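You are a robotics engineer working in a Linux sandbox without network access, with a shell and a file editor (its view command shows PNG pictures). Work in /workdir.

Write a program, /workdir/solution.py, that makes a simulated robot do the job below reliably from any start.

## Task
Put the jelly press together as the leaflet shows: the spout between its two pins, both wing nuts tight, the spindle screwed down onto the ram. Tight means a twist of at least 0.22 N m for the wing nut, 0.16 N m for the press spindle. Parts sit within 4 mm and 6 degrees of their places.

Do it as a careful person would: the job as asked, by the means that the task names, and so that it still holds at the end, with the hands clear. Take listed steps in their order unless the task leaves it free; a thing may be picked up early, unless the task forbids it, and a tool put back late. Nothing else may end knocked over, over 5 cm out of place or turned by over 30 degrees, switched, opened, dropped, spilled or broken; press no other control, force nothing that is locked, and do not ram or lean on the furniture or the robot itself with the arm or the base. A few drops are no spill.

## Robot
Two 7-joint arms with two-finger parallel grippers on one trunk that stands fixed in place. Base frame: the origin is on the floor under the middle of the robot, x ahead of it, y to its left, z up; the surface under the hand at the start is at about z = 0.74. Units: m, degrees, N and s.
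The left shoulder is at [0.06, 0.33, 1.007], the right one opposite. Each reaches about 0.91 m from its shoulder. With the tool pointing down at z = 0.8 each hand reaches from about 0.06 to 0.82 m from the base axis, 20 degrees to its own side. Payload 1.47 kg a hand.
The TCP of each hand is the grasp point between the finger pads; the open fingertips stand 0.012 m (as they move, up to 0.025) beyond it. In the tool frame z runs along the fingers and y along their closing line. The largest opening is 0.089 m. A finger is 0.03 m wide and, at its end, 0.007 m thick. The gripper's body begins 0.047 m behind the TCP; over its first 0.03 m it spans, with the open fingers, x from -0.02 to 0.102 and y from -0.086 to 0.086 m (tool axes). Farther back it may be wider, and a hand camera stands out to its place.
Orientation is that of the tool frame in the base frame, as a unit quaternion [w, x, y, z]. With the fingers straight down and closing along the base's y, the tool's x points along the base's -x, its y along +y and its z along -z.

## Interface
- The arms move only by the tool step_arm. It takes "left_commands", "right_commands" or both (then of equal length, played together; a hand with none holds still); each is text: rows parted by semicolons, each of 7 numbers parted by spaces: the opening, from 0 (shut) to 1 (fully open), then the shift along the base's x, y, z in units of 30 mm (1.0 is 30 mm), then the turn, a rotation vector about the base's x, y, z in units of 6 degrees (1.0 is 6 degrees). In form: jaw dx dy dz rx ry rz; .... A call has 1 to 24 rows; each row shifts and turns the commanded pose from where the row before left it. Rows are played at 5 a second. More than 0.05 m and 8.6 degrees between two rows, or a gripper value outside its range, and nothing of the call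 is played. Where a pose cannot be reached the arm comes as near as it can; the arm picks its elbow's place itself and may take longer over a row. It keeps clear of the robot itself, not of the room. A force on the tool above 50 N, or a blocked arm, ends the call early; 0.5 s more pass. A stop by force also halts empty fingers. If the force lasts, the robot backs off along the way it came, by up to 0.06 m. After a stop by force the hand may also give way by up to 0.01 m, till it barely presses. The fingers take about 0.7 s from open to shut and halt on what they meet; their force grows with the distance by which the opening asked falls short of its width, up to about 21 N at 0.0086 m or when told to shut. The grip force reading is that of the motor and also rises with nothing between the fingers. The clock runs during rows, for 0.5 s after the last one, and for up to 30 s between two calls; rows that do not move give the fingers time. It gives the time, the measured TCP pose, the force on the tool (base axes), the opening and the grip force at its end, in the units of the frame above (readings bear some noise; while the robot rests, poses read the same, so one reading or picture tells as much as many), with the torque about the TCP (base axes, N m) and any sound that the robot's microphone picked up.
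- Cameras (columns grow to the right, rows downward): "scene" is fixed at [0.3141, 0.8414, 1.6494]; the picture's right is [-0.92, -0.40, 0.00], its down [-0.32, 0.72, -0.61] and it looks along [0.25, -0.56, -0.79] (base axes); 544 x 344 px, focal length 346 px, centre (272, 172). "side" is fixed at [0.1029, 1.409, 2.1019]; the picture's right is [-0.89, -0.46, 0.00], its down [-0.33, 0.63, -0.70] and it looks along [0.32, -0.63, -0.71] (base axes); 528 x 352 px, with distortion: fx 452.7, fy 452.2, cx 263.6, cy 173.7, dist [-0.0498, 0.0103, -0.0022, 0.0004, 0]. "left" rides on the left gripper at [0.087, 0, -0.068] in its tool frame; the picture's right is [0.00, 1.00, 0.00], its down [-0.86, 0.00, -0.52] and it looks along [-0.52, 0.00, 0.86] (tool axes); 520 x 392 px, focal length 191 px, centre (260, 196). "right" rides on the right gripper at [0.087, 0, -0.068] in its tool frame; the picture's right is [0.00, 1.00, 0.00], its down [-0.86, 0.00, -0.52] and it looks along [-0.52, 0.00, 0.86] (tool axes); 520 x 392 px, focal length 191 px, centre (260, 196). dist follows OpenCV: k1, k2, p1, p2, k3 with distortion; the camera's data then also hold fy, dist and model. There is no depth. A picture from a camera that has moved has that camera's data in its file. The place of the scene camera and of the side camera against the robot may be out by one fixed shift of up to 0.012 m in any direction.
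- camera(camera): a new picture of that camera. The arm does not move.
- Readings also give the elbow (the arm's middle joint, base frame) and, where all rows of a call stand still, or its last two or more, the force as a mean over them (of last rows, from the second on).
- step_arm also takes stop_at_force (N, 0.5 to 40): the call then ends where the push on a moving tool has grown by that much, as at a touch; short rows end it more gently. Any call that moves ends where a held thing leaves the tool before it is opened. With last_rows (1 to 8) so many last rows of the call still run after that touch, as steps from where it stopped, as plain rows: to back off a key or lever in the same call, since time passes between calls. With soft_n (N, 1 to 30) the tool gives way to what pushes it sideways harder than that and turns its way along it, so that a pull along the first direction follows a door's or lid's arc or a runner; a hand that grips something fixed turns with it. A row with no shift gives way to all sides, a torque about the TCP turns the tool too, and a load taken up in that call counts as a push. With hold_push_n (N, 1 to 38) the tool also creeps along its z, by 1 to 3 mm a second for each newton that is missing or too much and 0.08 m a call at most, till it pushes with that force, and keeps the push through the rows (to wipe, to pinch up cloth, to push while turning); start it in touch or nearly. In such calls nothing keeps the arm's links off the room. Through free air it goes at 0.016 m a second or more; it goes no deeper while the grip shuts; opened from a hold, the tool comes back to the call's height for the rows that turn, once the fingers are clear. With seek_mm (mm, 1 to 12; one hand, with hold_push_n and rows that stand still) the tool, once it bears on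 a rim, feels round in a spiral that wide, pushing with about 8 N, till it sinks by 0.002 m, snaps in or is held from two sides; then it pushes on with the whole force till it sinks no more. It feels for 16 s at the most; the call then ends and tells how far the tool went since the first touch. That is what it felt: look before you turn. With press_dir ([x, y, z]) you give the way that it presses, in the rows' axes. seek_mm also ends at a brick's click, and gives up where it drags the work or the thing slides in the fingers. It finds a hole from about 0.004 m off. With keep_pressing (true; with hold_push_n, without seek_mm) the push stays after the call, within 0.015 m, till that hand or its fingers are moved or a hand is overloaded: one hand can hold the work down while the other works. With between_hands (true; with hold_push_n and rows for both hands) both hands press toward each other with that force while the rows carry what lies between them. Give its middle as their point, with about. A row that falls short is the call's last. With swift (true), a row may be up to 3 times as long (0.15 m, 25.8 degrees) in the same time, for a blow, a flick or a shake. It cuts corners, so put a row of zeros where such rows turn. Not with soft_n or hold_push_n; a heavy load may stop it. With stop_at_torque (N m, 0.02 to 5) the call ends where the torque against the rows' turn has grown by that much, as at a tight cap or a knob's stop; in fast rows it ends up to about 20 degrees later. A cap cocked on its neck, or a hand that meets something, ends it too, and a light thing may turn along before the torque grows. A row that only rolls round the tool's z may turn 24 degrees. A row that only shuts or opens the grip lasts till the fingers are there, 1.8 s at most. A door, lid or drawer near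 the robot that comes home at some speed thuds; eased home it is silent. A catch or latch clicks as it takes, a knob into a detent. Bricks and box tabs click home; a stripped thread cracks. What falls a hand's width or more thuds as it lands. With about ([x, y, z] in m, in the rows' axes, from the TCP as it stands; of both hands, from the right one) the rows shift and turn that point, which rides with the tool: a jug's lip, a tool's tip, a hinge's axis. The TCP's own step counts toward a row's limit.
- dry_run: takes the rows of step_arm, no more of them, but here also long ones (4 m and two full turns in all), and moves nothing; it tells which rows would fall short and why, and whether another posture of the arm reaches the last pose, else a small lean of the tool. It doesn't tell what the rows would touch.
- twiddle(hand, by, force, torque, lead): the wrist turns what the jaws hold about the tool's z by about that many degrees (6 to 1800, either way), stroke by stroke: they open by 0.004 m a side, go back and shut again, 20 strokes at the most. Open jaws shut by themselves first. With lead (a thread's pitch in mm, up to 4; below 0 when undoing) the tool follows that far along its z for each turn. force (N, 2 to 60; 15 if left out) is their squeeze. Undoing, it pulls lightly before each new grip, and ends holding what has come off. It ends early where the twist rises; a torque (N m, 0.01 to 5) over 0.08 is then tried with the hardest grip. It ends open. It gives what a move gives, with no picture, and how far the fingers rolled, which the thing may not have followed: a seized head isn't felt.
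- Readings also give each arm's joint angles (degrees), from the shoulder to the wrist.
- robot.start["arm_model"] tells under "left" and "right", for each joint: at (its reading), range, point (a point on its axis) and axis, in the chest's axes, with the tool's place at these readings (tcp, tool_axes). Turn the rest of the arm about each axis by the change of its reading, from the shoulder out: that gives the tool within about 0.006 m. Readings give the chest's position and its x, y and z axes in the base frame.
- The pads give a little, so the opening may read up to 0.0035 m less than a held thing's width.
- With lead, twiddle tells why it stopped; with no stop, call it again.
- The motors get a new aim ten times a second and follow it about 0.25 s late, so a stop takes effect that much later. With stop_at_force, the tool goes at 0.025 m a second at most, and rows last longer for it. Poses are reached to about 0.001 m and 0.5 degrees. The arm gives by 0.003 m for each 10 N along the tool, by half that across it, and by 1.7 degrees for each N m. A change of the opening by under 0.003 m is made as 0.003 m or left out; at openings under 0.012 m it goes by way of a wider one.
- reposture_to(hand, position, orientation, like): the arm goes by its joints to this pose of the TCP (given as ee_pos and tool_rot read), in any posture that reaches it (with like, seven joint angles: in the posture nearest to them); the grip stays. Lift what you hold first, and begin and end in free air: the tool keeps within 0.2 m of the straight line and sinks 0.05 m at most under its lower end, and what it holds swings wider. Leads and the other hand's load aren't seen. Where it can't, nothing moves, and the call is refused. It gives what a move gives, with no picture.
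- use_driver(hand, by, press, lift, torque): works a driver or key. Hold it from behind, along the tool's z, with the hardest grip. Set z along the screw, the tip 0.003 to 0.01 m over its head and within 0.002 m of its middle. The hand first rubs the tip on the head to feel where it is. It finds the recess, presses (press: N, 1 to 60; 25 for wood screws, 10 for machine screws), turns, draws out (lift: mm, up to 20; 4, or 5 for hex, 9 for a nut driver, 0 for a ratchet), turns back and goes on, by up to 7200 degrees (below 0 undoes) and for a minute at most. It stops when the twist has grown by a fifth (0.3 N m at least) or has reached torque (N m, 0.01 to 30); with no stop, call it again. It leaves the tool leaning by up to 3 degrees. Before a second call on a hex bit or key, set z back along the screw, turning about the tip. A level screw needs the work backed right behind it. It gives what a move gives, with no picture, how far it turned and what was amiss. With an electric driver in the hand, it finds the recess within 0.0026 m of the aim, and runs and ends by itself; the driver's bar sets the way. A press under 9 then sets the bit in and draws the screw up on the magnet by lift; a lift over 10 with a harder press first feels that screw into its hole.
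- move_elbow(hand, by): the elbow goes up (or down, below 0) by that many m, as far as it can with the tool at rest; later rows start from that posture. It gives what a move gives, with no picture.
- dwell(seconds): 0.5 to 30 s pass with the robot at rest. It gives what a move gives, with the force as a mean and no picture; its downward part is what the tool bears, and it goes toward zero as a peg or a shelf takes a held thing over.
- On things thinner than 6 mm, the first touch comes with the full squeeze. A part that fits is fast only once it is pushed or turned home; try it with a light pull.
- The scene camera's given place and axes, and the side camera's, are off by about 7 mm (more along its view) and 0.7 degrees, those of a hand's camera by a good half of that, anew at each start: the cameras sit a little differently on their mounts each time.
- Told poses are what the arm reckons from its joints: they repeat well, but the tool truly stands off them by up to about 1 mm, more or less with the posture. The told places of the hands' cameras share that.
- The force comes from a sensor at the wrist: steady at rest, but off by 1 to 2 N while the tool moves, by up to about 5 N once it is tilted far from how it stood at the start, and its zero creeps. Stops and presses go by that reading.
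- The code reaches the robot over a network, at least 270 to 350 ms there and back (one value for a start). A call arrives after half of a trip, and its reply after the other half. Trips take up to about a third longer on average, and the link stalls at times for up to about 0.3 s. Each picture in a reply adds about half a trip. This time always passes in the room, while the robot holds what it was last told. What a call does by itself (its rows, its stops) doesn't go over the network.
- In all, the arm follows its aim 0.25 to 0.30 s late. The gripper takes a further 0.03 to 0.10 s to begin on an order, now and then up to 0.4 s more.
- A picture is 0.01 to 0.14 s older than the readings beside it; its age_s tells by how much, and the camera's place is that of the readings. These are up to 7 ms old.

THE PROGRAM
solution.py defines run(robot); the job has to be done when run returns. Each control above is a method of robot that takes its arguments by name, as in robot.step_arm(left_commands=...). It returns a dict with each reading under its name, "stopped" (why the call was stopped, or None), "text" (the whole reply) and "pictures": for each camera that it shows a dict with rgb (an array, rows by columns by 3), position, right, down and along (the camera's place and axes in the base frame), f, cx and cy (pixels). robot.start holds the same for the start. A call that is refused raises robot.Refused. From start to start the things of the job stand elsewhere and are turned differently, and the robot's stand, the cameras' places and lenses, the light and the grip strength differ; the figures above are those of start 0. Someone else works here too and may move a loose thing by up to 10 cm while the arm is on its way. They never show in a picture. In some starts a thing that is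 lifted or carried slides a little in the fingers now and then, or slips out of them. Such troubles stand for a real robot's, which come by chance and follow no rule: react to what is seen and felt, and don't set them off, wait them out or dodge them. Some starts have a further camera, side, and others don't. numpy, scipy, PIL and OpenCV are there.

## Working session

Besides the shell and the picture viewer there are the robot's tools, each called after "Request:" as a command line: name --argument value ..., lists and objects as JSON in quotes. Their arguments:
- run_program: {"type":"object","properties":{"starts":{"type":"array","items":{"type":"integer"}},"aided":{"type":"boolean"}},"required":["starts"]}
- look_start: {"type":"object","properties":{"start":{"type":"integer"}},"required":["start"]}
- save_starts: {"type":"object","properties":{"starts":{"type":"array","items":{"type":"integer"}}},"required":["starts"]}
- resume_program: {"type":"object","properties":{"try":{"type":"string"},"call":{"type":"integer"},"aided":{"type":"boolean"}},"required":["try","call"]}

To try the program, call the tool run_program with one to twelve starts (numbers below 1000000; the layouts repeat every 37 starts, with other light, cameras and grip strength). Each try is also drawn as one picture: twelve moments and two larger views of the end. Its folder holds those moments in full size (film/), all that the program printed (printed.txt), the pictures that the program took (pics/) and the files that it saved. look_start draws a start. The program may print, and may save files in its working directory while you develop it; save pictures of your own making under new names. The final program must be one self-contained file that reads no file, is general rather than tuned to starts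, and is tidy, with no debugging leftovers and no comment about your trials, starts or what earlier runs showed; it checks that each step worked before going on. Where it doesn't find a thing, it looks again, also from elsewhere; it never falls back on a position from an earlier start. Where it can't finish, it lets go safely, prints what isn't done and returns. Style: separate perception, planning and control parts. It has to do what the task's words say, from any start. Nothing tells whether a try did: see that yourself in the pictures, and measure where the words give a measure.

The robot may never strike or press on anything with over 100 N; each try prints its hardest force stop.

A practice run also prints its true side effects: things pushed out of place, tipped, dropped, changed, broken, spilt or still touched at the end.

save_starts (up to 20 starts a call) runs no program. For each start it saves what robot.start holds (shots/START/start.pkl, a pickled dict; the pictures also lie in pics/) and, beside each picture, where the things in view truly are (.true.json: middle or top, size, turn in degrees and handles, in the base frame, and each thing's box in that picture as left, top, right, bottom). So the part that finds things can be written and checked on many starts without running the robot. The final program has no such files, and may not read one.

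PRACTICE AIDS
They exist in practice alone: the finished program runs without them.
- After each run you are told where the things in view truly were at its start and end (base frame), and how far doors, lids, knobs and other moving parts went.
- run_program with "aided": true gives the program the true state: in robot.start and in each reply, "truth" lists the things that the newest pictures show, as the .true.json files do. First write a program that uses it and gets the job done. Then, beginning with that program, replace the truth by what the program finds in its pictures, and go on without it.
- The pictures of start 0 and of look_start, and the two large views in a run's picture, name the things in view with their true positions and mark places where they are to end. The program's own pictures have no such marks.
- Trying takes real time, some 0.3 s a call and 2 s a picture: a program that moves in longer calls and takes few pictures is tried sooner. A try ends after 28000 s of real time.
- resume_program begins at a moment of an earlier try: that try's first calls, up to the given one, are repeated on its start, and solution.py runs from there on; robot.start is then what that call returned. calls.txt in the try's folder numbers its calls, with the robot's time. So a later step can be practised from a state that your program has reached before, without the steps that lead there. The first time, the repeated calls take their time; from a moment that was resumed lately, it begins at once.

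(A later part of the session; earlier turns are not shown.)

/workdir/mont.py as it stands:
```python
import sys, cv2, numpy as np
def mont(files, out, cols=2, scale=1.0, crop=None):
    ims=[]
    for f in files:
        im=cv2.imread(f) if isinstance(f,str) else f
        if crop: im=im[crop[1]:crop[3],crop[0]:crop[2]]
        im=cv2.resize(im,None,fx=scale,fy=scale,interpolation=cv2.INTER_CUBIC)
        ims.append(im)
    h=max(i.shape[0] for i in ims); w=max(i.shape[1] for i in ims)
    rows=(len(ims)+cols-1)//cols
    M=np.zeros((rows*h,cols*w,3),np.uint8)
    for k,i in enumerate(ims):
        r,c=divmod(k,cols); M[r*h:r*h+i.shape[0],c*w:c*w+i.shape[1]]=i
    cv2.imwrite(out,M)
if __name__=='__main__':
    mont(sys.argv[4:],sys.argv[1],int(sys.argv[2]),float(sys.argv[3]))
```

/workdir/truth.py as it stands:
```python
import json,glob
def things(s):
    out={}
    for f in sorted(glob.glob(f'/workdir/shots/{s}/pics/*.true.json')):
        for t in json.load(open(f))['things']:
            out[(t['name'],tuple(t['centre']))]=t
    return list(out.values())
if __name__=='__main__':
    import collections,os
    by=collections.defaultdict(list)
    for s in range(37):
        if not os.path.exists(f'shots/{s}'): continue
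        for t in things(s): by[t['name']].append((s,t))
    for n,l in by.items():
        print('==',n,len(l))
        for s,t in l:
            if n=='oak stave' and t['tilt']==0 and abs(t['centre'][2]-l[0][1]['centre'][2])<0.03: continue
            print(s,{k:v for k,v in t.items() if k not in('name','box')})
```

View /workdir/v/a.png

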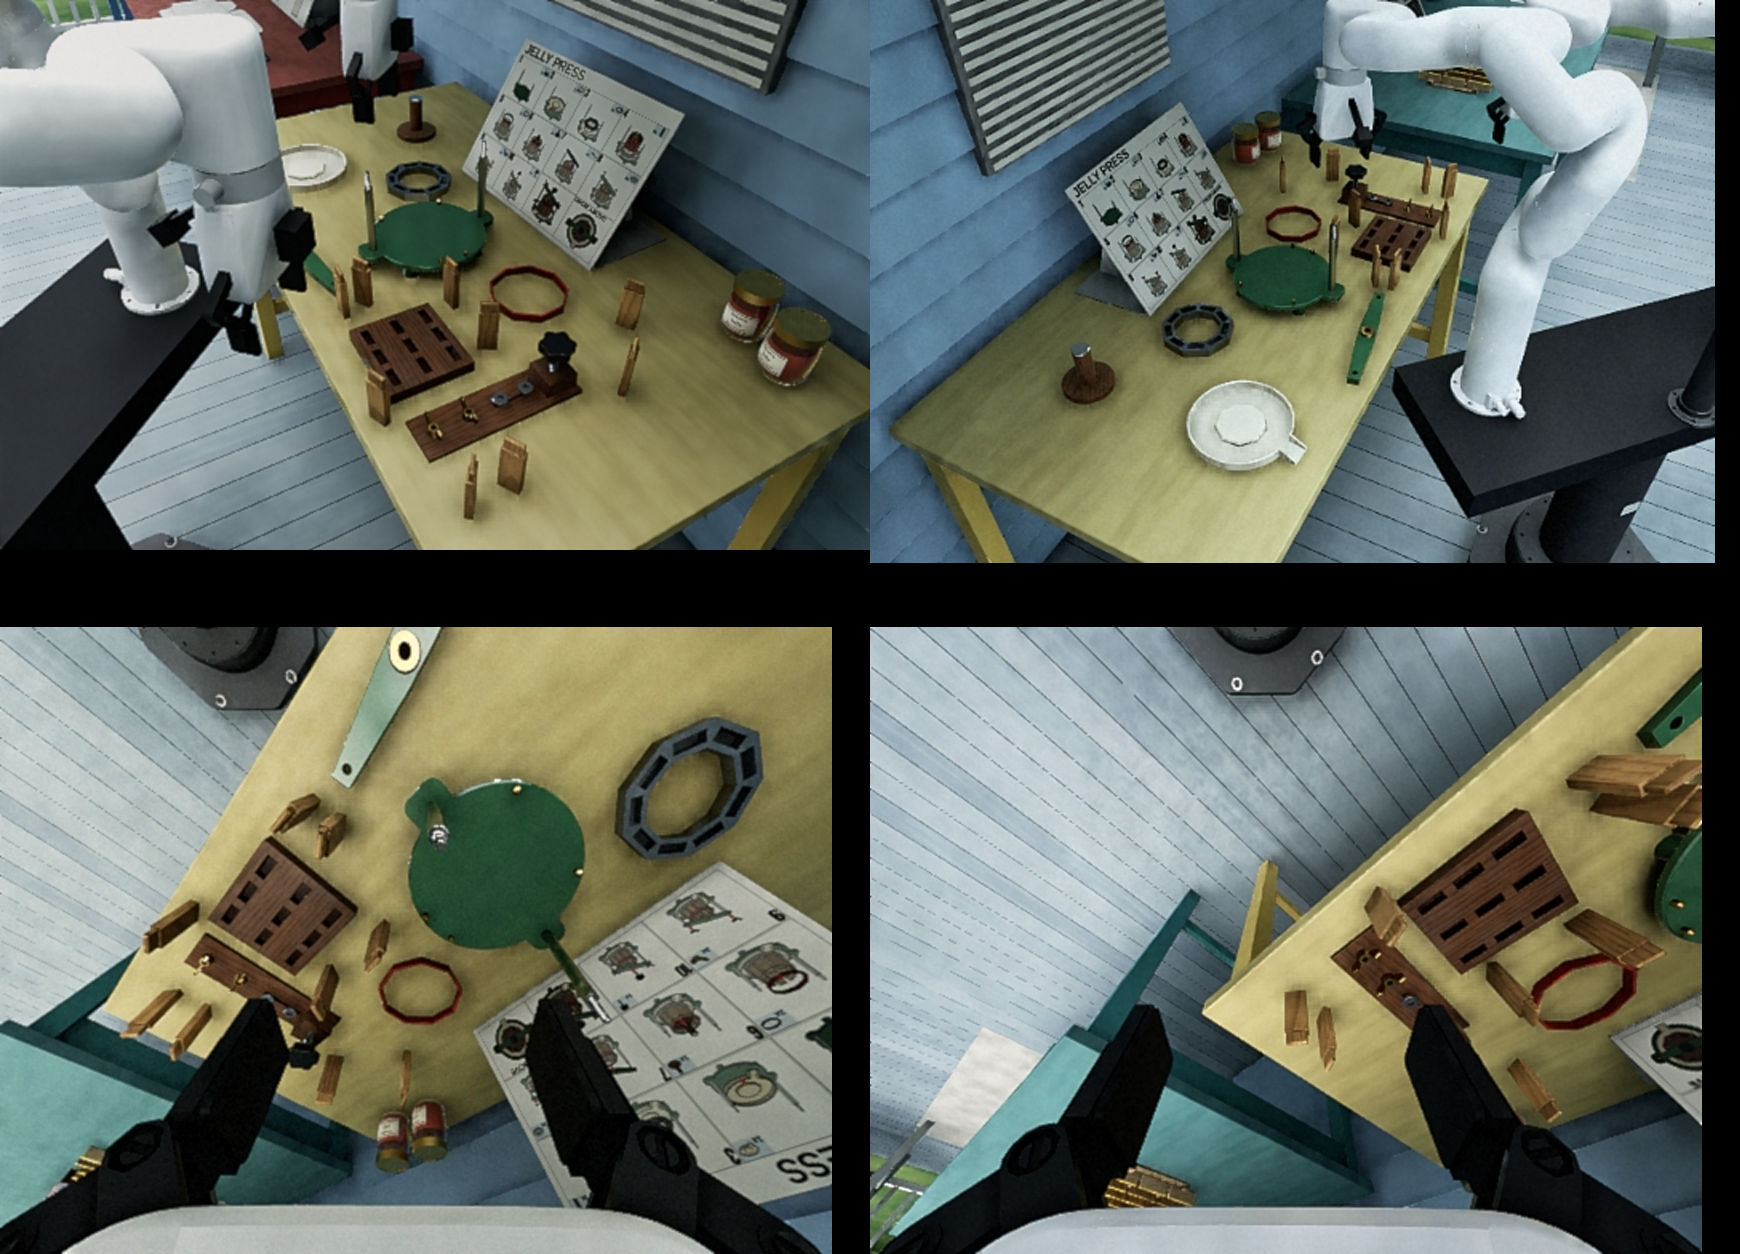

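View /workdir/v/b.png

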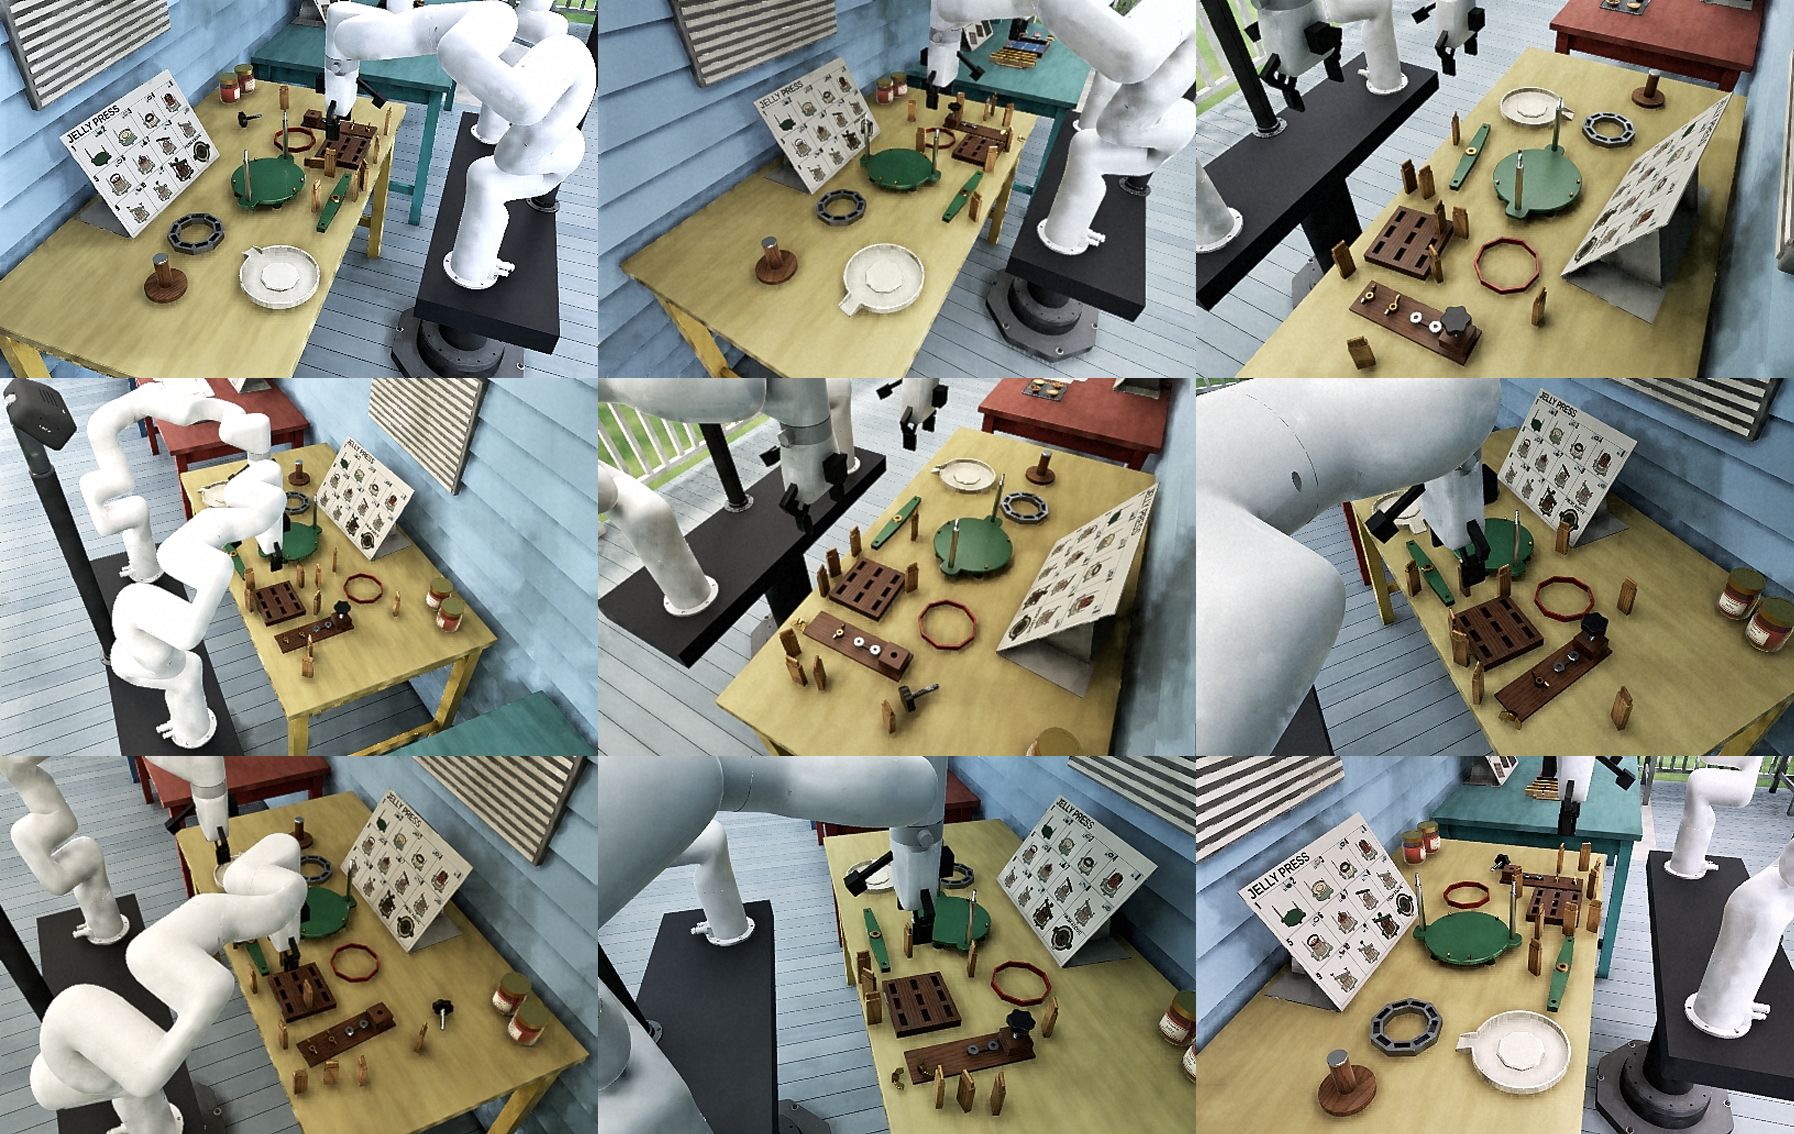

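View /workdir/v/c.png

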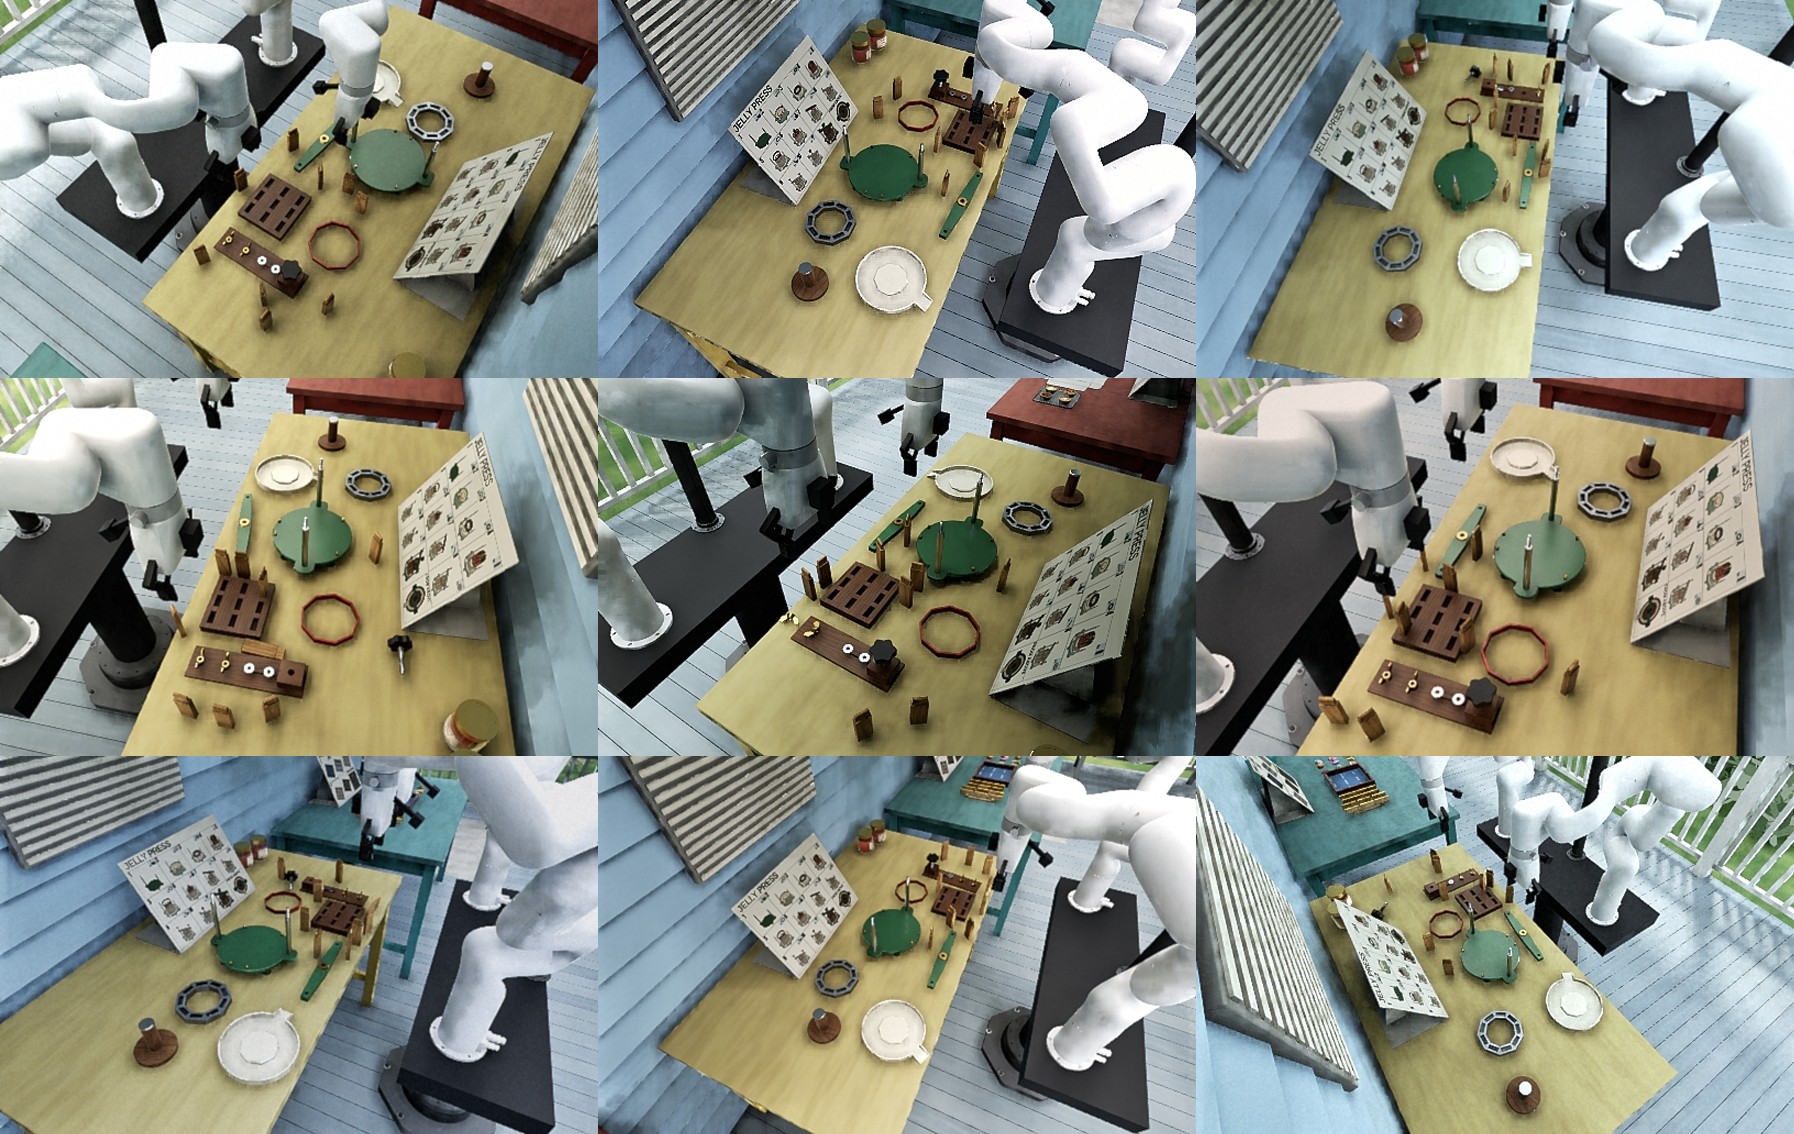

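View /workdir/v/d.png

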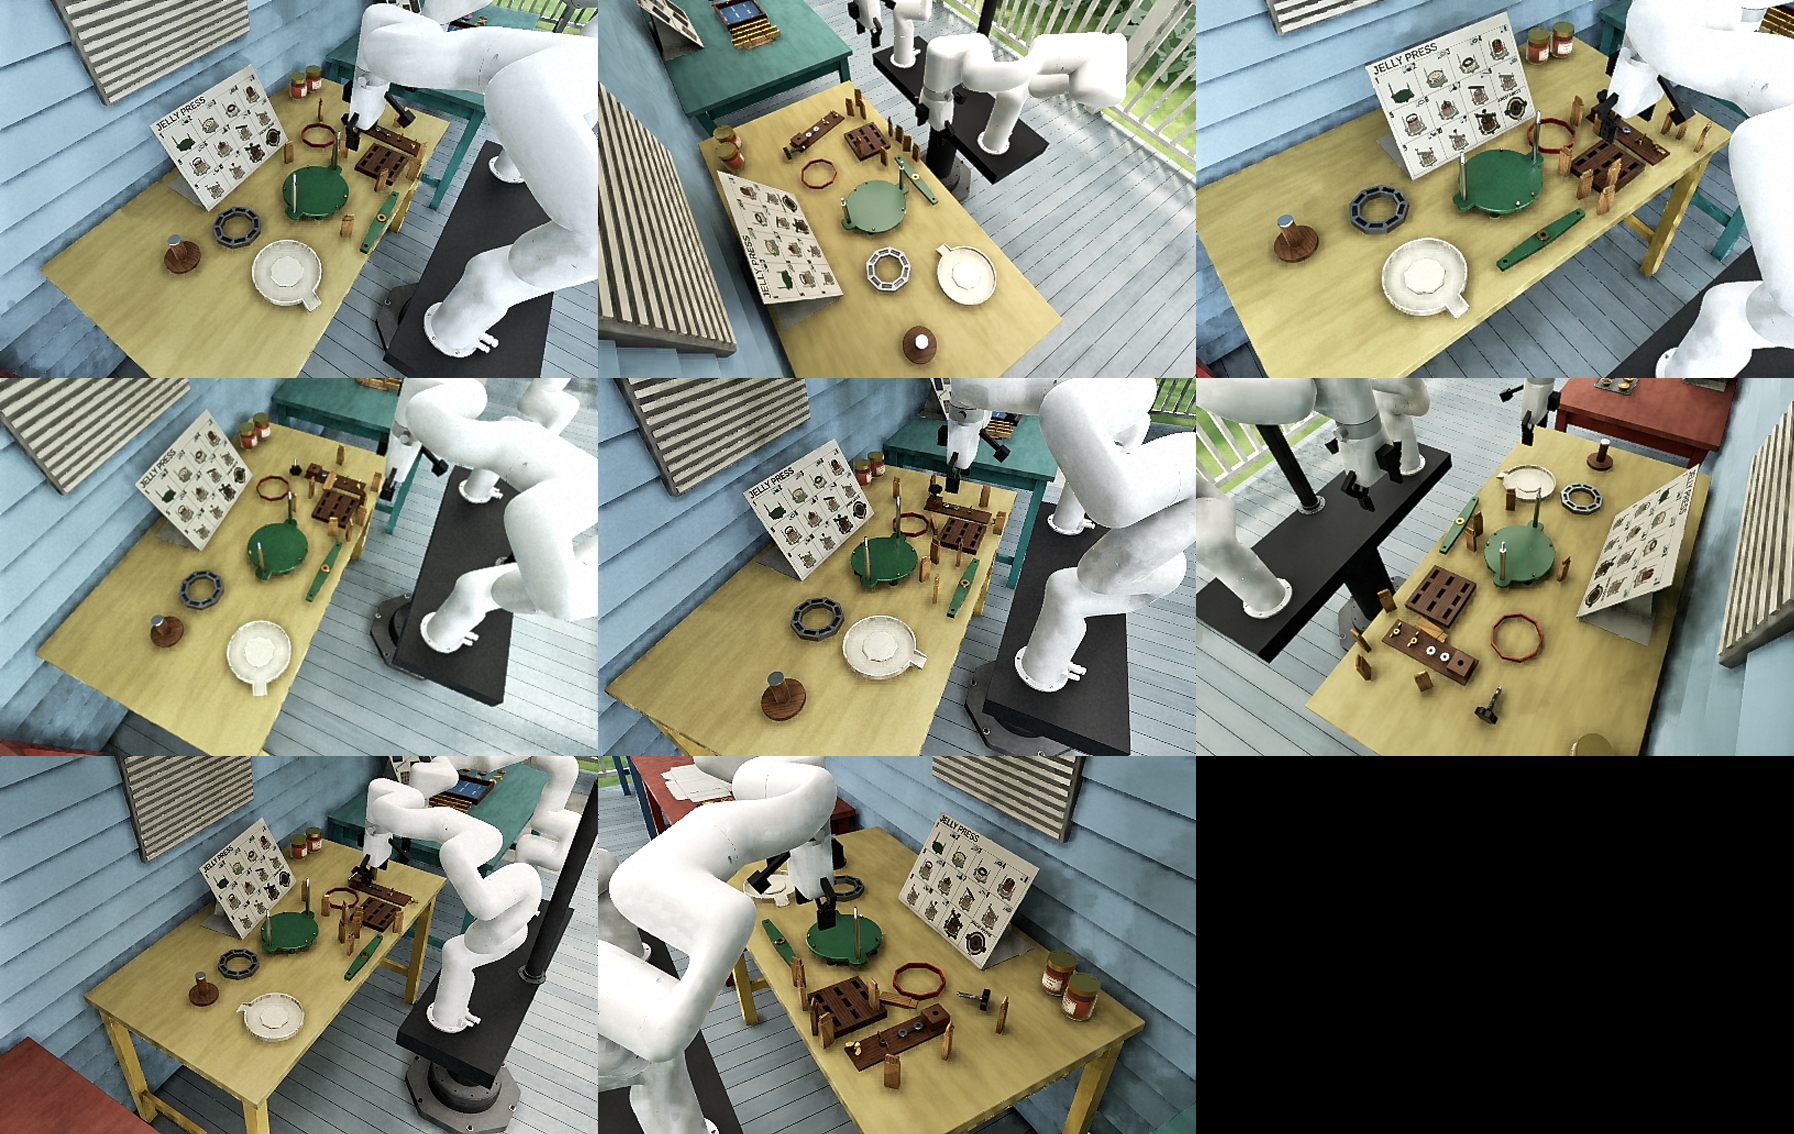

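```bash
cd /workdir && cat > ex.py <<'EOF'
import numpy as np, pickle, os, time
from scipy.spatial.transform import Rotation as Rot
DOWN=np.array([[-1.,0,0],[0,1,0],[0,0,-1]])
def Rz(a): return Rot.from_euler('z',a,degrees=True).as_matrix()
def Ry(a): return Rot.from_euler('y',a,degrees=True).as_matrix()
def Rx(a): return Rot.from_euler('x',a,degrees=True).as_matrix()
def q2R(q): return Rot.from_quat([q[1],q[2],q[3],q[0]]).as_matrix()
class B:
    def __init__(s,robot):
        s.r=robot; s.last=robot.start; s.jaw={'left':1.,'right':1.}; s.shots=[]
    def pose(s,h): return np.array(s.last[h+'_ee_pos']),q2R(s.last[h+'_tool_rot'])
    def rows(s,h,p,R,step=0.045,ang=8.0,jaw=None):
        p0,R0=s.pose(h)
        d=np.array(p)-p0; rv=Rot.from_matrix(R@R0.T).as_rotvec(degrees=True)
        n=int(max(1,np.ceil(np.linalg.norm(d)/step),np.ceil(np.linalg.norm(rv)/ang)))
        j=s.jaw[h] if jaw is None else jaw
        return [[j,*(d/n/0.03),*(rv/n/6)] for _ in range(n)]
    def play(s,h,rows,show=False,**k):
        for i in range(0,len(rows),24):
            t='; '.join(' '.join('%.5f'%v for v in r) for r in rows[i:i+24])
            s.last=s.r.step_arm(**{h+'_commands':t},**k)
            s.jaw[h]=rows[min(i+23,len(rows)-1)][0]
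            if show: print(s.last['text'], list(s.last['pictures']))
            if s.last['stopped']: print('STOPPED',s.last['stopped']); break
        return s.last
    def go(s,h,p,R,show=False,step=0.045,ang=8.0,jaw=None,**k):
        s.play(h,s.rows(h,p,R,step,ang,jaw),show,**k)
        p1,R1=s.pose(h)
        print(h,'go',np.round(p,4),'err mm',np.round((p1-p)*1e3,1),'deg',np.round(Rot.from_matrix(R1@R.T).as_rotvec(degrees=True),2),'q',s.last[h+'_joint angles'],'t',s.last['clock'])
    def cam_at(s,h,c,R,**k):
        s.go(h,np.array(c)-R@np.array([0.087,0,-0.068]),R,**k)
    def snap(s,c,tag=''):
        r=s.r.camera(camera=c)
        p=dict(r['pictures'][c]); p['tag']=tag; p['cam']=c
        p['read']={k:v for k,v in r.items() if k not in('pictures','text')}
        s.shots.append(p); return p
    def save(s,n='shots.pkl'): pickle.dump(s.shots,open(n,'wb'))
EOF
cat > sol_a.py <<'EOF'
def run(robot):
    b=B(robot); h='left'
    print(os.getcwd(), os.listdir('.'))
    print([m for m in dir(robot)])
    b.go(h,[0.55,0.15,1.08],DOWN,show=True)
    r=robot.camera(camera='left'); print(r['text'],list(r))
    R=Ry(-20)@DOWN
    b.cam_at(h,[0.66,0.13,1.12],R); b.snap(h)
    b.cam_at(h,[0.72,0.13,1.10],R); b.snap(h)
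    b.save()
EOF
cat ex.py sol_a.py > solution.py
python3 - <<'EOF'
import pickle,numpy as np
d=pickle.load(open('/workdir/shots/0/start.pkl','rb'))
def ray(p,u,v): 
    r=p['along']+p['right']*(u-p['cx'])/p['f']+p['down']*(v-p['cy'])/p['f']; return p['position'],r/np.linalg.norm(r)
def tri(rs):
    A=sum(np.eye(3)-np.outer(r,r) for o,r in rs); b=sum((np.eye(3)-np.outer(r,r))@o for o,r in rs); return np.linalg.solve(A,b)
P=d['pictures']
for uv in [(278,283),(374,160)]:
    o,r=ray(P['scene'],uv[0]/1.6,uv[1]/1.6); print(o+r*(0.745-o[2])/r[2])
print(tri([ray(P['scene'],168/1.6,165/1.6),ray(P['side'],(1148-870)/1.6,178/1.6)]))
print(tri([ray(P['scene'],303/1.6,52/1.6),ray(P['side'],(1241-870)/1.6,102/1.6)]))
EOF
```

```text
[0.88441587 0.34565667 0.745     ]
[ 0.88185489 -0.07161553  0.745     ]
[1.01984806 0.35997636 1.04483731]
[ 1.04597095 -0.09931052  0.99380594]
```

```bash
cd /workdir && cat > sol_a.py <<'EOF'
def run(robot):
    b=B(robot); h='left'
    print(os.getcwd(), os.listdir('.'))
    print([m for m in dir(robot)])
    b.go(h,[0.55,0.15,1.08],DOWN,show=True)
    r=robot.camera(camera='left'); print(r['text'],list(r))
    R=Ry(-25)@DOWN
    b.cam_at(h,[0.70,0.14,1.08],R); b.snap(h)
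    for y in (0.28,0.17,0.06,-0.02):
        b.cam_at(h,[0.80,y,1.05],R); b.snap(h)
    R=Ry(-5)@DOWN
    b.cam_at(h,[0.78,0.0,1.04],R); b.snap(h)
    b.cam_at(h,[0.80,0.0,0.93],R); b.snap(h)
    b.cam_at(h,[0.78,0.0,1.08],R)
    b.cam_at(h,[0.78,0.31,1.08],R)
    b.cam_at(h,[0.80,0.31,0.95],R); b.snap(h)
    b.save()
EOF
cat ex.py sol_a.py > solution.py
```

```text
(no output)
```

Request:
run_program --starts '[0]'

```text
start 0: the program ran to its end; ended at 18 s after 20 calls; force stops 0; side effects: none; picture: runs/004_start0/film.png
truly, at the start (base frame, m): jelly press stand middle [0.703, 0.205, 0.835], turned -10.0 degrees; juice pan middle [0.55, 0.505, 0.75], turned 171.0 degrees; socket ring middle [0.797, 0.439, 0.749], turned 174.0 degrees; oak stave middle [0.504, 0.053, 0.787], turned 27.0 degrees; oak stave middle [0.442, 0.063, 0.787], turned 38.0 degrees; oak stave middle [0.793, -0.153, 0.787], turned -117.0 degrees; oak stave middle [0.441, -0.061, 0.787], turned -76.0 degrees; oak stave middle [0.454, 0.175, 0.787], turned -98.0 degrees; oak stave middle [0.5, -0.167, 0.787], turned 179.0 degrees; oak stave middle [0.555, -0.16, 0.787], turned -168.0 degrees; oak stave middle [0.629, -0.044, 0.787], turned 80.0 degrees; oak stave middle [0.681, -0.136, 0.787], turned 104.0 degrees; basket hoop middle [0.741, -0.021, 0.748], turned -97.0 degrees; wooden ram middle [0.852, 0.636, 0.788], turned -161.0 degrees; press yoke middle [0.504, 0.225, 0.751], turned -94.0 degrees; thick washer middle [0.608, -0.244, 0.758], turned -80.0 degrees
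truly, at the end (base frame, m): jelly press stand middle [0.703, 0.205, 0.835], turned -10.0 degrees; juice pan middle [0.55, 0.505, 0.75], turned 171.0 degrees; socket ring middle [0.797, 0.439, 0.749], turned 174.0 degrees; oak stave middle [0.504, 0.053, 0.787], turned 27.0 degrees; oak stave middle [0.442, 0.063, 0.787], turned 38.0 degrees; oak stave middle [0.793, -0.153, 0.787], turned -117.0 degrees; oak stave middle [0.441, -0.061, 0.787], turned -76.0 degrees; oak stave middle [0.454, 0.175, 0.787], turned -98.0 degrees; oak stave middle [0.5, -0.167, 0.787], turned 179.0 degrees; oak stave middle [0.555, -0.16, 0.787], turned -168.0 degrees; oak stave middle [0.629, -0.044, 0.787], turned 80.0 degrees; oak stave middle [0.681, -0.136, 0.787], turned 104.0 degrees; basket hoop middle [0.741, -0.021, 0.748], turned -97.0 degrees; wooden ram middle [0.852, 0.636, 0.788], turned -161.0 degrees; press yoke middle [0.504, 0.225, 0.751], turned -94.0 degrees; thick washer middle [0.608, -0.244, 0.758], turned -80.0 degrees
__setattr__', '__sizeof__', '__static_attributes__', '__str__', '__subclasshook__', '__weakref__', '_answer', '_n', 'start']
clock: 1.7
left_ee_pos: [0.5506, 0.1504, 1.0795]
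left_tool_rot: [-0.001, 0.001, 1.0, 0.0]
left_contact_force: [0.4, 0.0, 0.2]
left_ft_torque: [0.01, 0.04, 0.0]
left_grip_width: 0.0888
left_grasp_force: 0.0
left_joint angles: [51.2, 10.9, -35.3, 87.3, 6.3, 83.9, -164.5]
left_elbow: [0.145, 0.2731, 1.2868]
right_ee_pos: [0.4217, -0.1905, 1.0863]
right_tool_rot: [0.0, 0.001, 1.0, 0.002]
right_contact_force: [-0.1, 0.1, 0.3]
right_ft_torque: [0.0, -0.03, 0.0]
right_grip_width: 0.0888
right_grasp_force: 0.0
right_joint angles: [81.8, -28.8, -46.5, 114.4, -20.4, 86.4, -139.6]
right_elbow: [0.0821, -0.4441, 1.281]
left joints allow a turn about the tool's z of: [10.0, -360.0]
chest position: [0.0, -0.0, 1.0071]
chest axes: [[1.0, 0.0, -0.0001], [0.0, 1.0, 0.0], [0.0001, 0.0, 1.0]] []
left go [0.55 0.15 1.08] err mm [ 0.6  0.4 -0.5] deg [ 0.    0.11 -0.11] q [51.2, 10.9, -35.3, 87.3, 6.3, 83.9, -164.5] t 1.7
taken ['stopped', 'text', 'taken', 'pictures']
left go [0.8076 0.14   1.0551] err mm [-1.2 -0.5  2.9] deg [-0.22 -0.29 -0.05] q [25.1, 54.4, -29.3, 32.5, 19.5, 71.4, -169.8] t 4.3
left go [0.9076 0.28   1.0251] err mm [ -94.  -128.5   27.1] deg [-0.05 -0.07  0.22] q [20.1, 60.2, -25.8, 21.2, 17.9, 75.7, -168.7] t 6.1
left go [0.9076 0.17   1.0251] err mm [-93.2 -17.7  26.7] deg [-0.05 -0.29  0.22] q [19.5, 61.2, -25.9, 19.2, 18.1, 76.4, -168.6] t 7.5
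left go [0.9076 0.06   1.0251] err mm [-93.   91.3  25.7] deg [-0.05 -0.29  0.22] q [19.6, 61.3, -25.9, 19.4, 18.1, 76.2, -168.5] t 9.0
left go [ 0.9076 -0.02    1.0251] err mm [-93.2 169.7  25.2] deg [-0.05 -0.18  0.22] q [20.4, 60.0, -25.9, 22.1, 17.8, 75.0, -168.7] t 10.6
left go [0.8726 0.     0.9798] err mm [-58.5 150.1  69.8] deg [-1.000e-02 -2.029e+01  2.300e-01] q [19.1, 62.3, -25.6, 17.3, 18.0, 77.1, -168.1] t 12.2
left go [0.8926 0.     0.8698] err mm [-78.5 148.2 177.4] deg [-1.000e-02 -2.029e+01  2.300e-01] q [18.9, 63.1, -25.6, 16.1, 18.1, 77.4, -167.9] t 13.7
left go [0.8726 0.     1.0198] err mm [-59.5 148.   26.6] deg [ -0.25 -19.82   0.33] q [19.4, 62.2, -25.4, 18.0, 18.1, 77.0, -168.1] t 15.2
left go [0.8726 0.31   1.0198] err mm [ -59.4 -159.1   25. ] deg [ -0.25 -19.71   0.34] q [18.4, 63.6, -25.3, 15.4, 18.3, 78.1, -168.0] t 16.2
left go [0.8926 0.31   0.8898] err mm [ -77.9 -151.6  148.5] deg [ -0.24 -18.65   0.22] q [19.4, 60.1, -24.0, 23.0, 16.9, 75.2, -169.4] t 17.3
```

```bash
cd /workdir && ls -R runs/004_start0 | head -60; head -c 1500 runs/004_start0/printed.txt; cat runs/004_start0/calls.txt | cut -c1-250
```

```text
runs/004_start0:
calls.txt
film
film.png
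pics
printed.txt
shots.pkl
solution.py

runs/004_start0/film:
00_0s.png
01_0s.png
02_6s.png
03_6s.png
04_6s.png
05_12s.png
06_12s.png
07_17s.png
08_17s.png
09_17s.png
10_18s.png
11_18s.png

runs/004_start0/pics:
000_left.json
000_left.png
000_right.json
000_right.png
000_scene.json
000_scene.png
000_side.json
000_side.png
002_left.json
002_left.png
004_left.json
004_left.png
007_left.json
007_left.png
009_left.json
009_left.png
011_left.json
011_left.png
013_left.json
013_left.png
016_left.json
016_left.png
018_left.json
018_left.png
023_left.json
023_left.png
/workdir/runs/004_start0 ['.link', 'solution.py', 'printed.txt', 'pics']
['Refused', '__class__', '__delattr__', '__dict__', '__dir__', '__doc__', '__eq__', '__firstlineno__', '__format__', '__ge__', '__getattr__', '__getattribute__', '__getstate__', '__gt__', '__hash__', '__init__', '__init_subclass__', '__le__', '__lt__', '__module__', '__ne__', '__new__', '__reduce__', '__reduce_ex__', '__repr__', '__setattr__', '__sizeof__', '__static_attributes__', '__str__', '__subclasshook__', '__weakref__', '_answer', '_n', 'start']
clock: 1.7
left_ee_pos: [0.5506, 0.1504, 1.0795]
left_tool_rot: [-0.001, 0.001, 1.0, 0.0]
left_contact_force: [0.4, 0.0, 0.2]
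left_ft_torque: [0.01, 0.04, 0.0]
left_grip_width: 0.0888
left_grasp_force: 0.0
left_joint angles: [51.2, 10.9, -35.3, 87.3, 6.3, 83.9, -164.5]
left_elbow: [0.145, 0.2731, 1.2868]
right_ee_pos: [0.4217, -0.1905, 1.0863]
right_tool_rot: [0.0, 0.001, 1.0, 0.002]
right_contact_force: [-0.1, 0.1, 0.3]
right_ft_torque: [0.0, -0.03, 0.0]
right_grip_width: 0.0888
right_grasp_force: 0.0
right_joint angles: [81.8, -28.8, -46.5, 114.4, -20.4, 86.4, -139.6]
right_elbow: [0.0821, -0.4441, 1.281]
left joints allow a turn about the tool's z of: [10.0, -360.0]
chest position: [0.0, -0.0, 1.0071]
chest axes: [[1.0, 0.0, -0.0001], [0.0, 1.0, 0.0], [0.0001, 0.0, 1.0]] []
left go [0.55 0.15 1.08] err mm [ 0.6  0.4 -0.5] deg [ 0.    0.11 -0.11] q [51.2, 10.9, -35.3, 87.3, 6.3, 83.9, -164.5] t 1.7
taken ['stopped', 'text', 'taken', 'pictures']
left go [1 1.7 s step_arm
2 2.0 s camera
3 4.3 s step_arm
4 4.6 s camera
5 6.1 s step_arm
6 6.4 s camera
7 7.5 s step_arm
8 7.9 s camera
9 9.0 s step_arm
10 9.4 s camera
11 10.6 s step_arm
12 10.9 s camera
13 12.2 s step_arm
14 12.5 s camera
15 13.7 s step_arm
16 14.0 s camera
17 15.2 s step_arm
18 16.2 s step_arm
19 17.3 s step_arm
20 17.6 s camera
```

View /workdir/runs/004_start0/film.png

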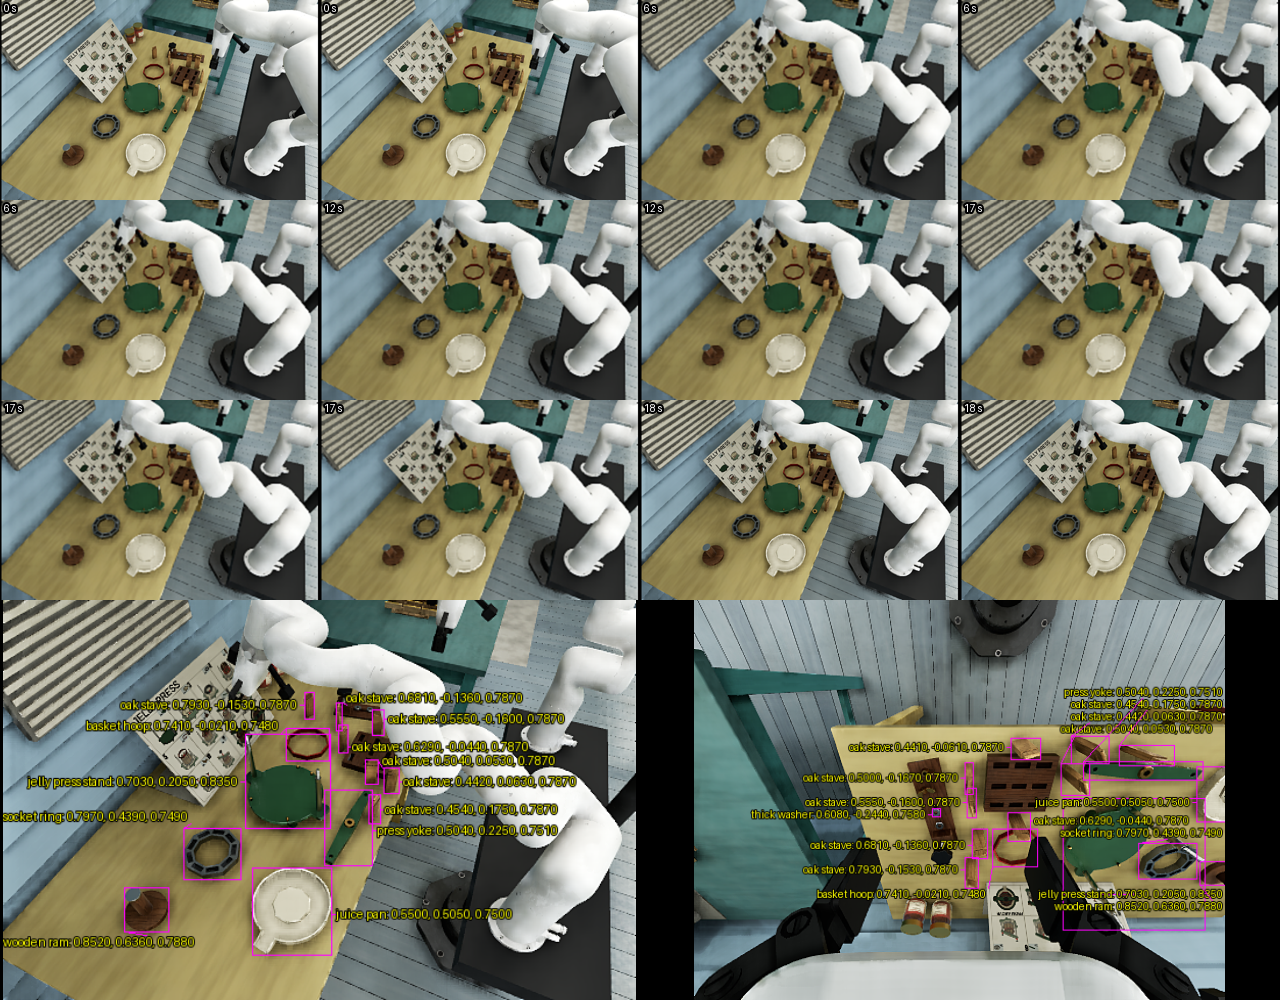

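```bash
cd /workdir && cat > geo.py <<'EOF'
import pickle,numpy as np,cv2
def ray(p,u,v): 
    r=np.array(p['along'])+np.array(p['right'])*(u-p['cx'])/p['f']+np.array(p['down'])*(v-p['cy'])/p['f']; return np.array(p['position']),r/np.linalg.norm(r)
def tri(rs):
    A=sum(np.eye(3)-np.outer(r,r) for o,r in rs); b=sum((np.eye(3)-np.outer(r,r))@o for o,r in rs); return np.linalg.solve(A,b)
def onz(p,u,v,z):
    o,r=ray(p,u,v); return o+r*(z-o[2])/r[2]
def proj(p,X):
    d=np.asarray(X,float)-p['position']; z=d@p['along']
    return np.stack([p['cx']+p['f']*(d@p['right'])/z,p['cy']+p['f']*(d@p['down'])/z],-1)
def start(s): return pickle.load(open(f'/workdir/shots/{s}/start.pkl','rb'))
def shots(run): 
    import glob
    return pickle.load(open(glob.glob(f'/workdir/runs/{run}*/shots.pkl')[0],'rb'))
def ortho(p,c,z,half=0.1,n=800):
    xs=np.linspace(c[0]+half,c[0]-half,n); ys=np.linspace(c[1]+half,c[1]-half,n)
    X=np.stack([*np.meshgrid(xs,ys,indexing='ij'),np.full((n,n),z)],-1)
    uv=proj(p,X).astype(np.float32)
    return cv2.remap(p['rgb'][...,::-1].copy(),uv[...,0],uv[...,1],cv2.INTER_CUBIC)
EOF
python3 - <<'EOF'
from geo import *
P=start(33)['pictures']
for uv in [((803-598)/1.1,(580-378)/1.1),((870-598)/1.1,(520-378)/1.1)]:
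    print(onz(P['scene'],*uv,0.745))
EOF
python3 -c "
import cv2
im=cv2.imread('runs/004_start0/pics/007_left.png')[::-1,::-1]
cv2.imwrite('v/a.png',cv2.resize(im,None,fx=2.5,fy=2.5,interpolation=cv2.INTER_CUBIC))"
```

```text
[0.76247623 0.3040231  0.745     ]
[ 0.71980304 -0.06180681  0.745     ]
```

View /workdir/v/a.png

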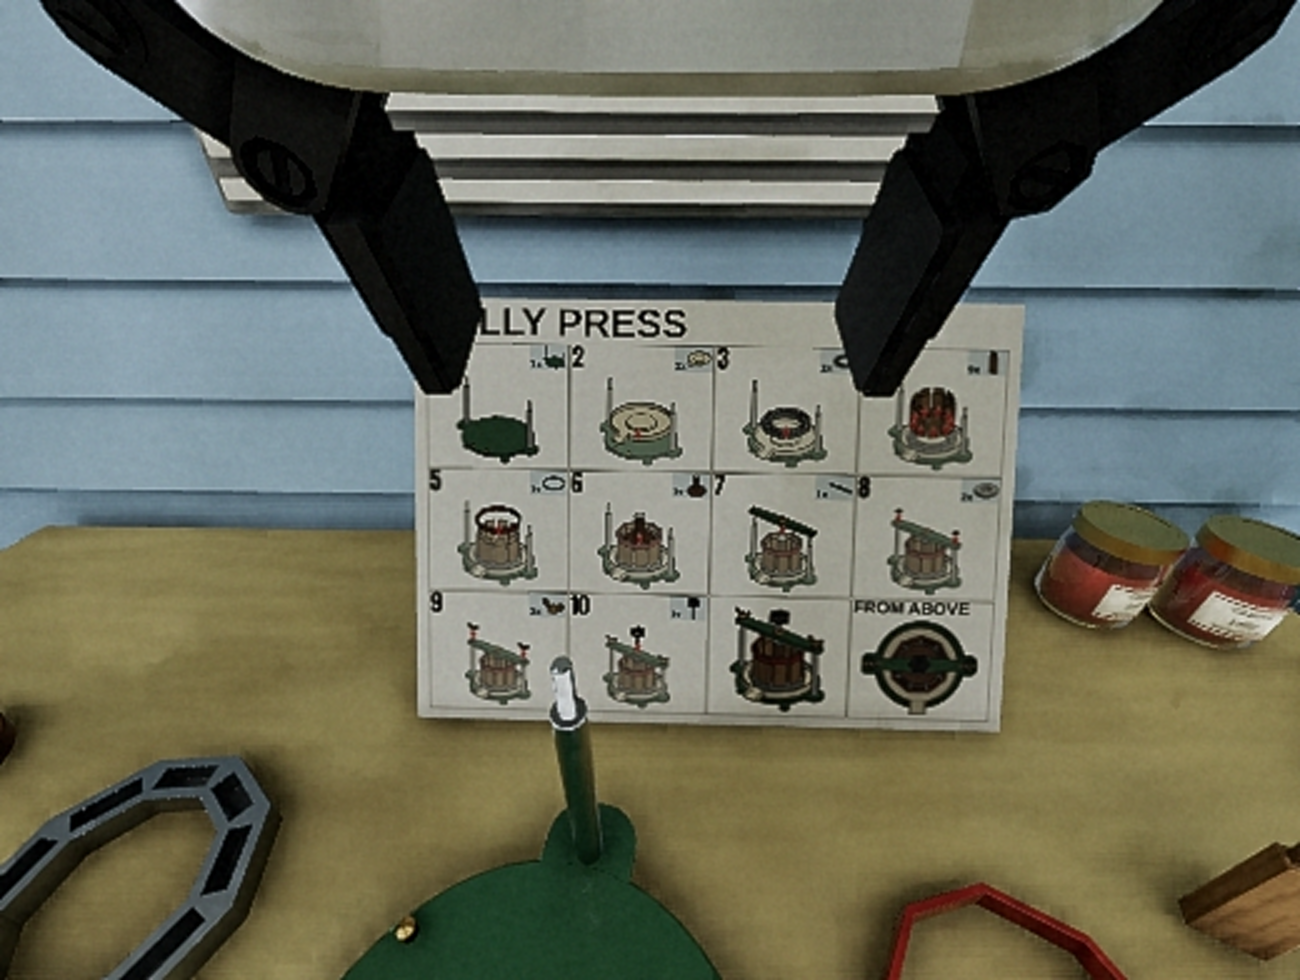

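```bash
cd /workdir && python3 -c "
from truth import *
for t in things(33): print(t['name'],t['centre'],t['yaw'],t['tilt'])
for t in things(12): print(t['name'],t['centre'],t['yaw'],t['tilt'])
"; python3 mont.py v/a.png 2 1.6 shots/33/pics/000_{left,right}.png shots/12/pics/000_{left,right}.png
cat > sol_a.py <<'EOF'
def run(robot):
    b=B(robot); h='left'
    R=Ry(-20)@DOWN
    b.cam_at(h,[0.60,0.25,1.10],R)
    for y in (0.24,0.14,0.04):
        b.cam_at(h,[0.72,y,1.0],R); b.snap(h)
    R=Ry(-10)@DOWN
    for y in (0.02,0.12,0.22):
        b.cam_at(h,[0.705,y,0.95],R); b.snap(h)
    b.cam_at(h,[0.705,0.13,0.95],R)
    b.cam_at(h,[0.70,0.13,0.905],R); b.snap(h)
    b.cam_at(h,[0.70,0.07,0.905],R); b.snap(h)
    b.cam_at(h,[0.70,0.13,0.905],R)
    b.cam_at(h,[0.62,0.13,1.1],R)
    b.save()
EOF
cat ex.py sol_a.py > solution.py
```

```text
jelly press stand [0.572, 0.138, 0.835] 91.0 0
juice pan [0.43, 0.435, 0.75] -89.0 0
socket ring [0.641, 0.422, 0.749] -87.0 0
oak stave [0.429, 0.155, 0.787] 58.0 0
oak stave [0.495, -0.116, 0.755] -61.0 90
oak stave [0.356, 0.04, 0.787] 101.0 0
oak stave [0.371, 0.22, 0.787] 104.0 0
oak stave [0.578, -0.332, 0.787] 84.0 0
oak stave [0.696, -0.246, 0.787] -13.0 0
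oak stave [0.276, -0.173, 0.787] 3.0 0
oak stave [0.365, -0.33, 0.787] 25.0 0
oak stave [0.429, 0.062, 0.787] 155.0 0
basket hoop [0.576, -0.091, 0.748] -83.0 0
wooden ram [0.579, 0.652, 0.788] -149.0 0
press yoke [0.308, 0.137, 0.751] 89.0 0
thick washer [0.451, -0.25, 0.758] -90.0 0
jelly press stand [0.652, 0.114, 0.835] 90.0 0
juice pan [0.534, 0.403, 0.75] 98.0 0
socket ring [0.748, 0.4, 0.749] -4.0 0
oak stave [0.395, 0.175, 0.787] -74.0 0
oak stave [0.387, -0.032, 0.787] 76.0 0
oak stave [0.523, -0.118, 0.795] -85.0 0
oak stave [0.564, -0.101, 0.787] -178.0 0
oak stave [0.572, -0.217, 0.787] -34.0 0
oak stave [0.79, -0.215, 0.787] -93.0 0
oak stave [0.554, -0.427, 0.787] -137.0 0
oak stave [0.404, -0.289, 0.787] -99.0 0
oak stave [0.434, -0.029, 0.787] 68.0 0
basket hoop [0.69, -0.131, 0.748] -85.0 0
wooden ram [0.811, 0.599, 0.788] 173.0 0
press yoke [0.459, 0.14, 0.751] -81.0 0
thick washer [0.589, -0.32, 0.758] -90.0 0
```

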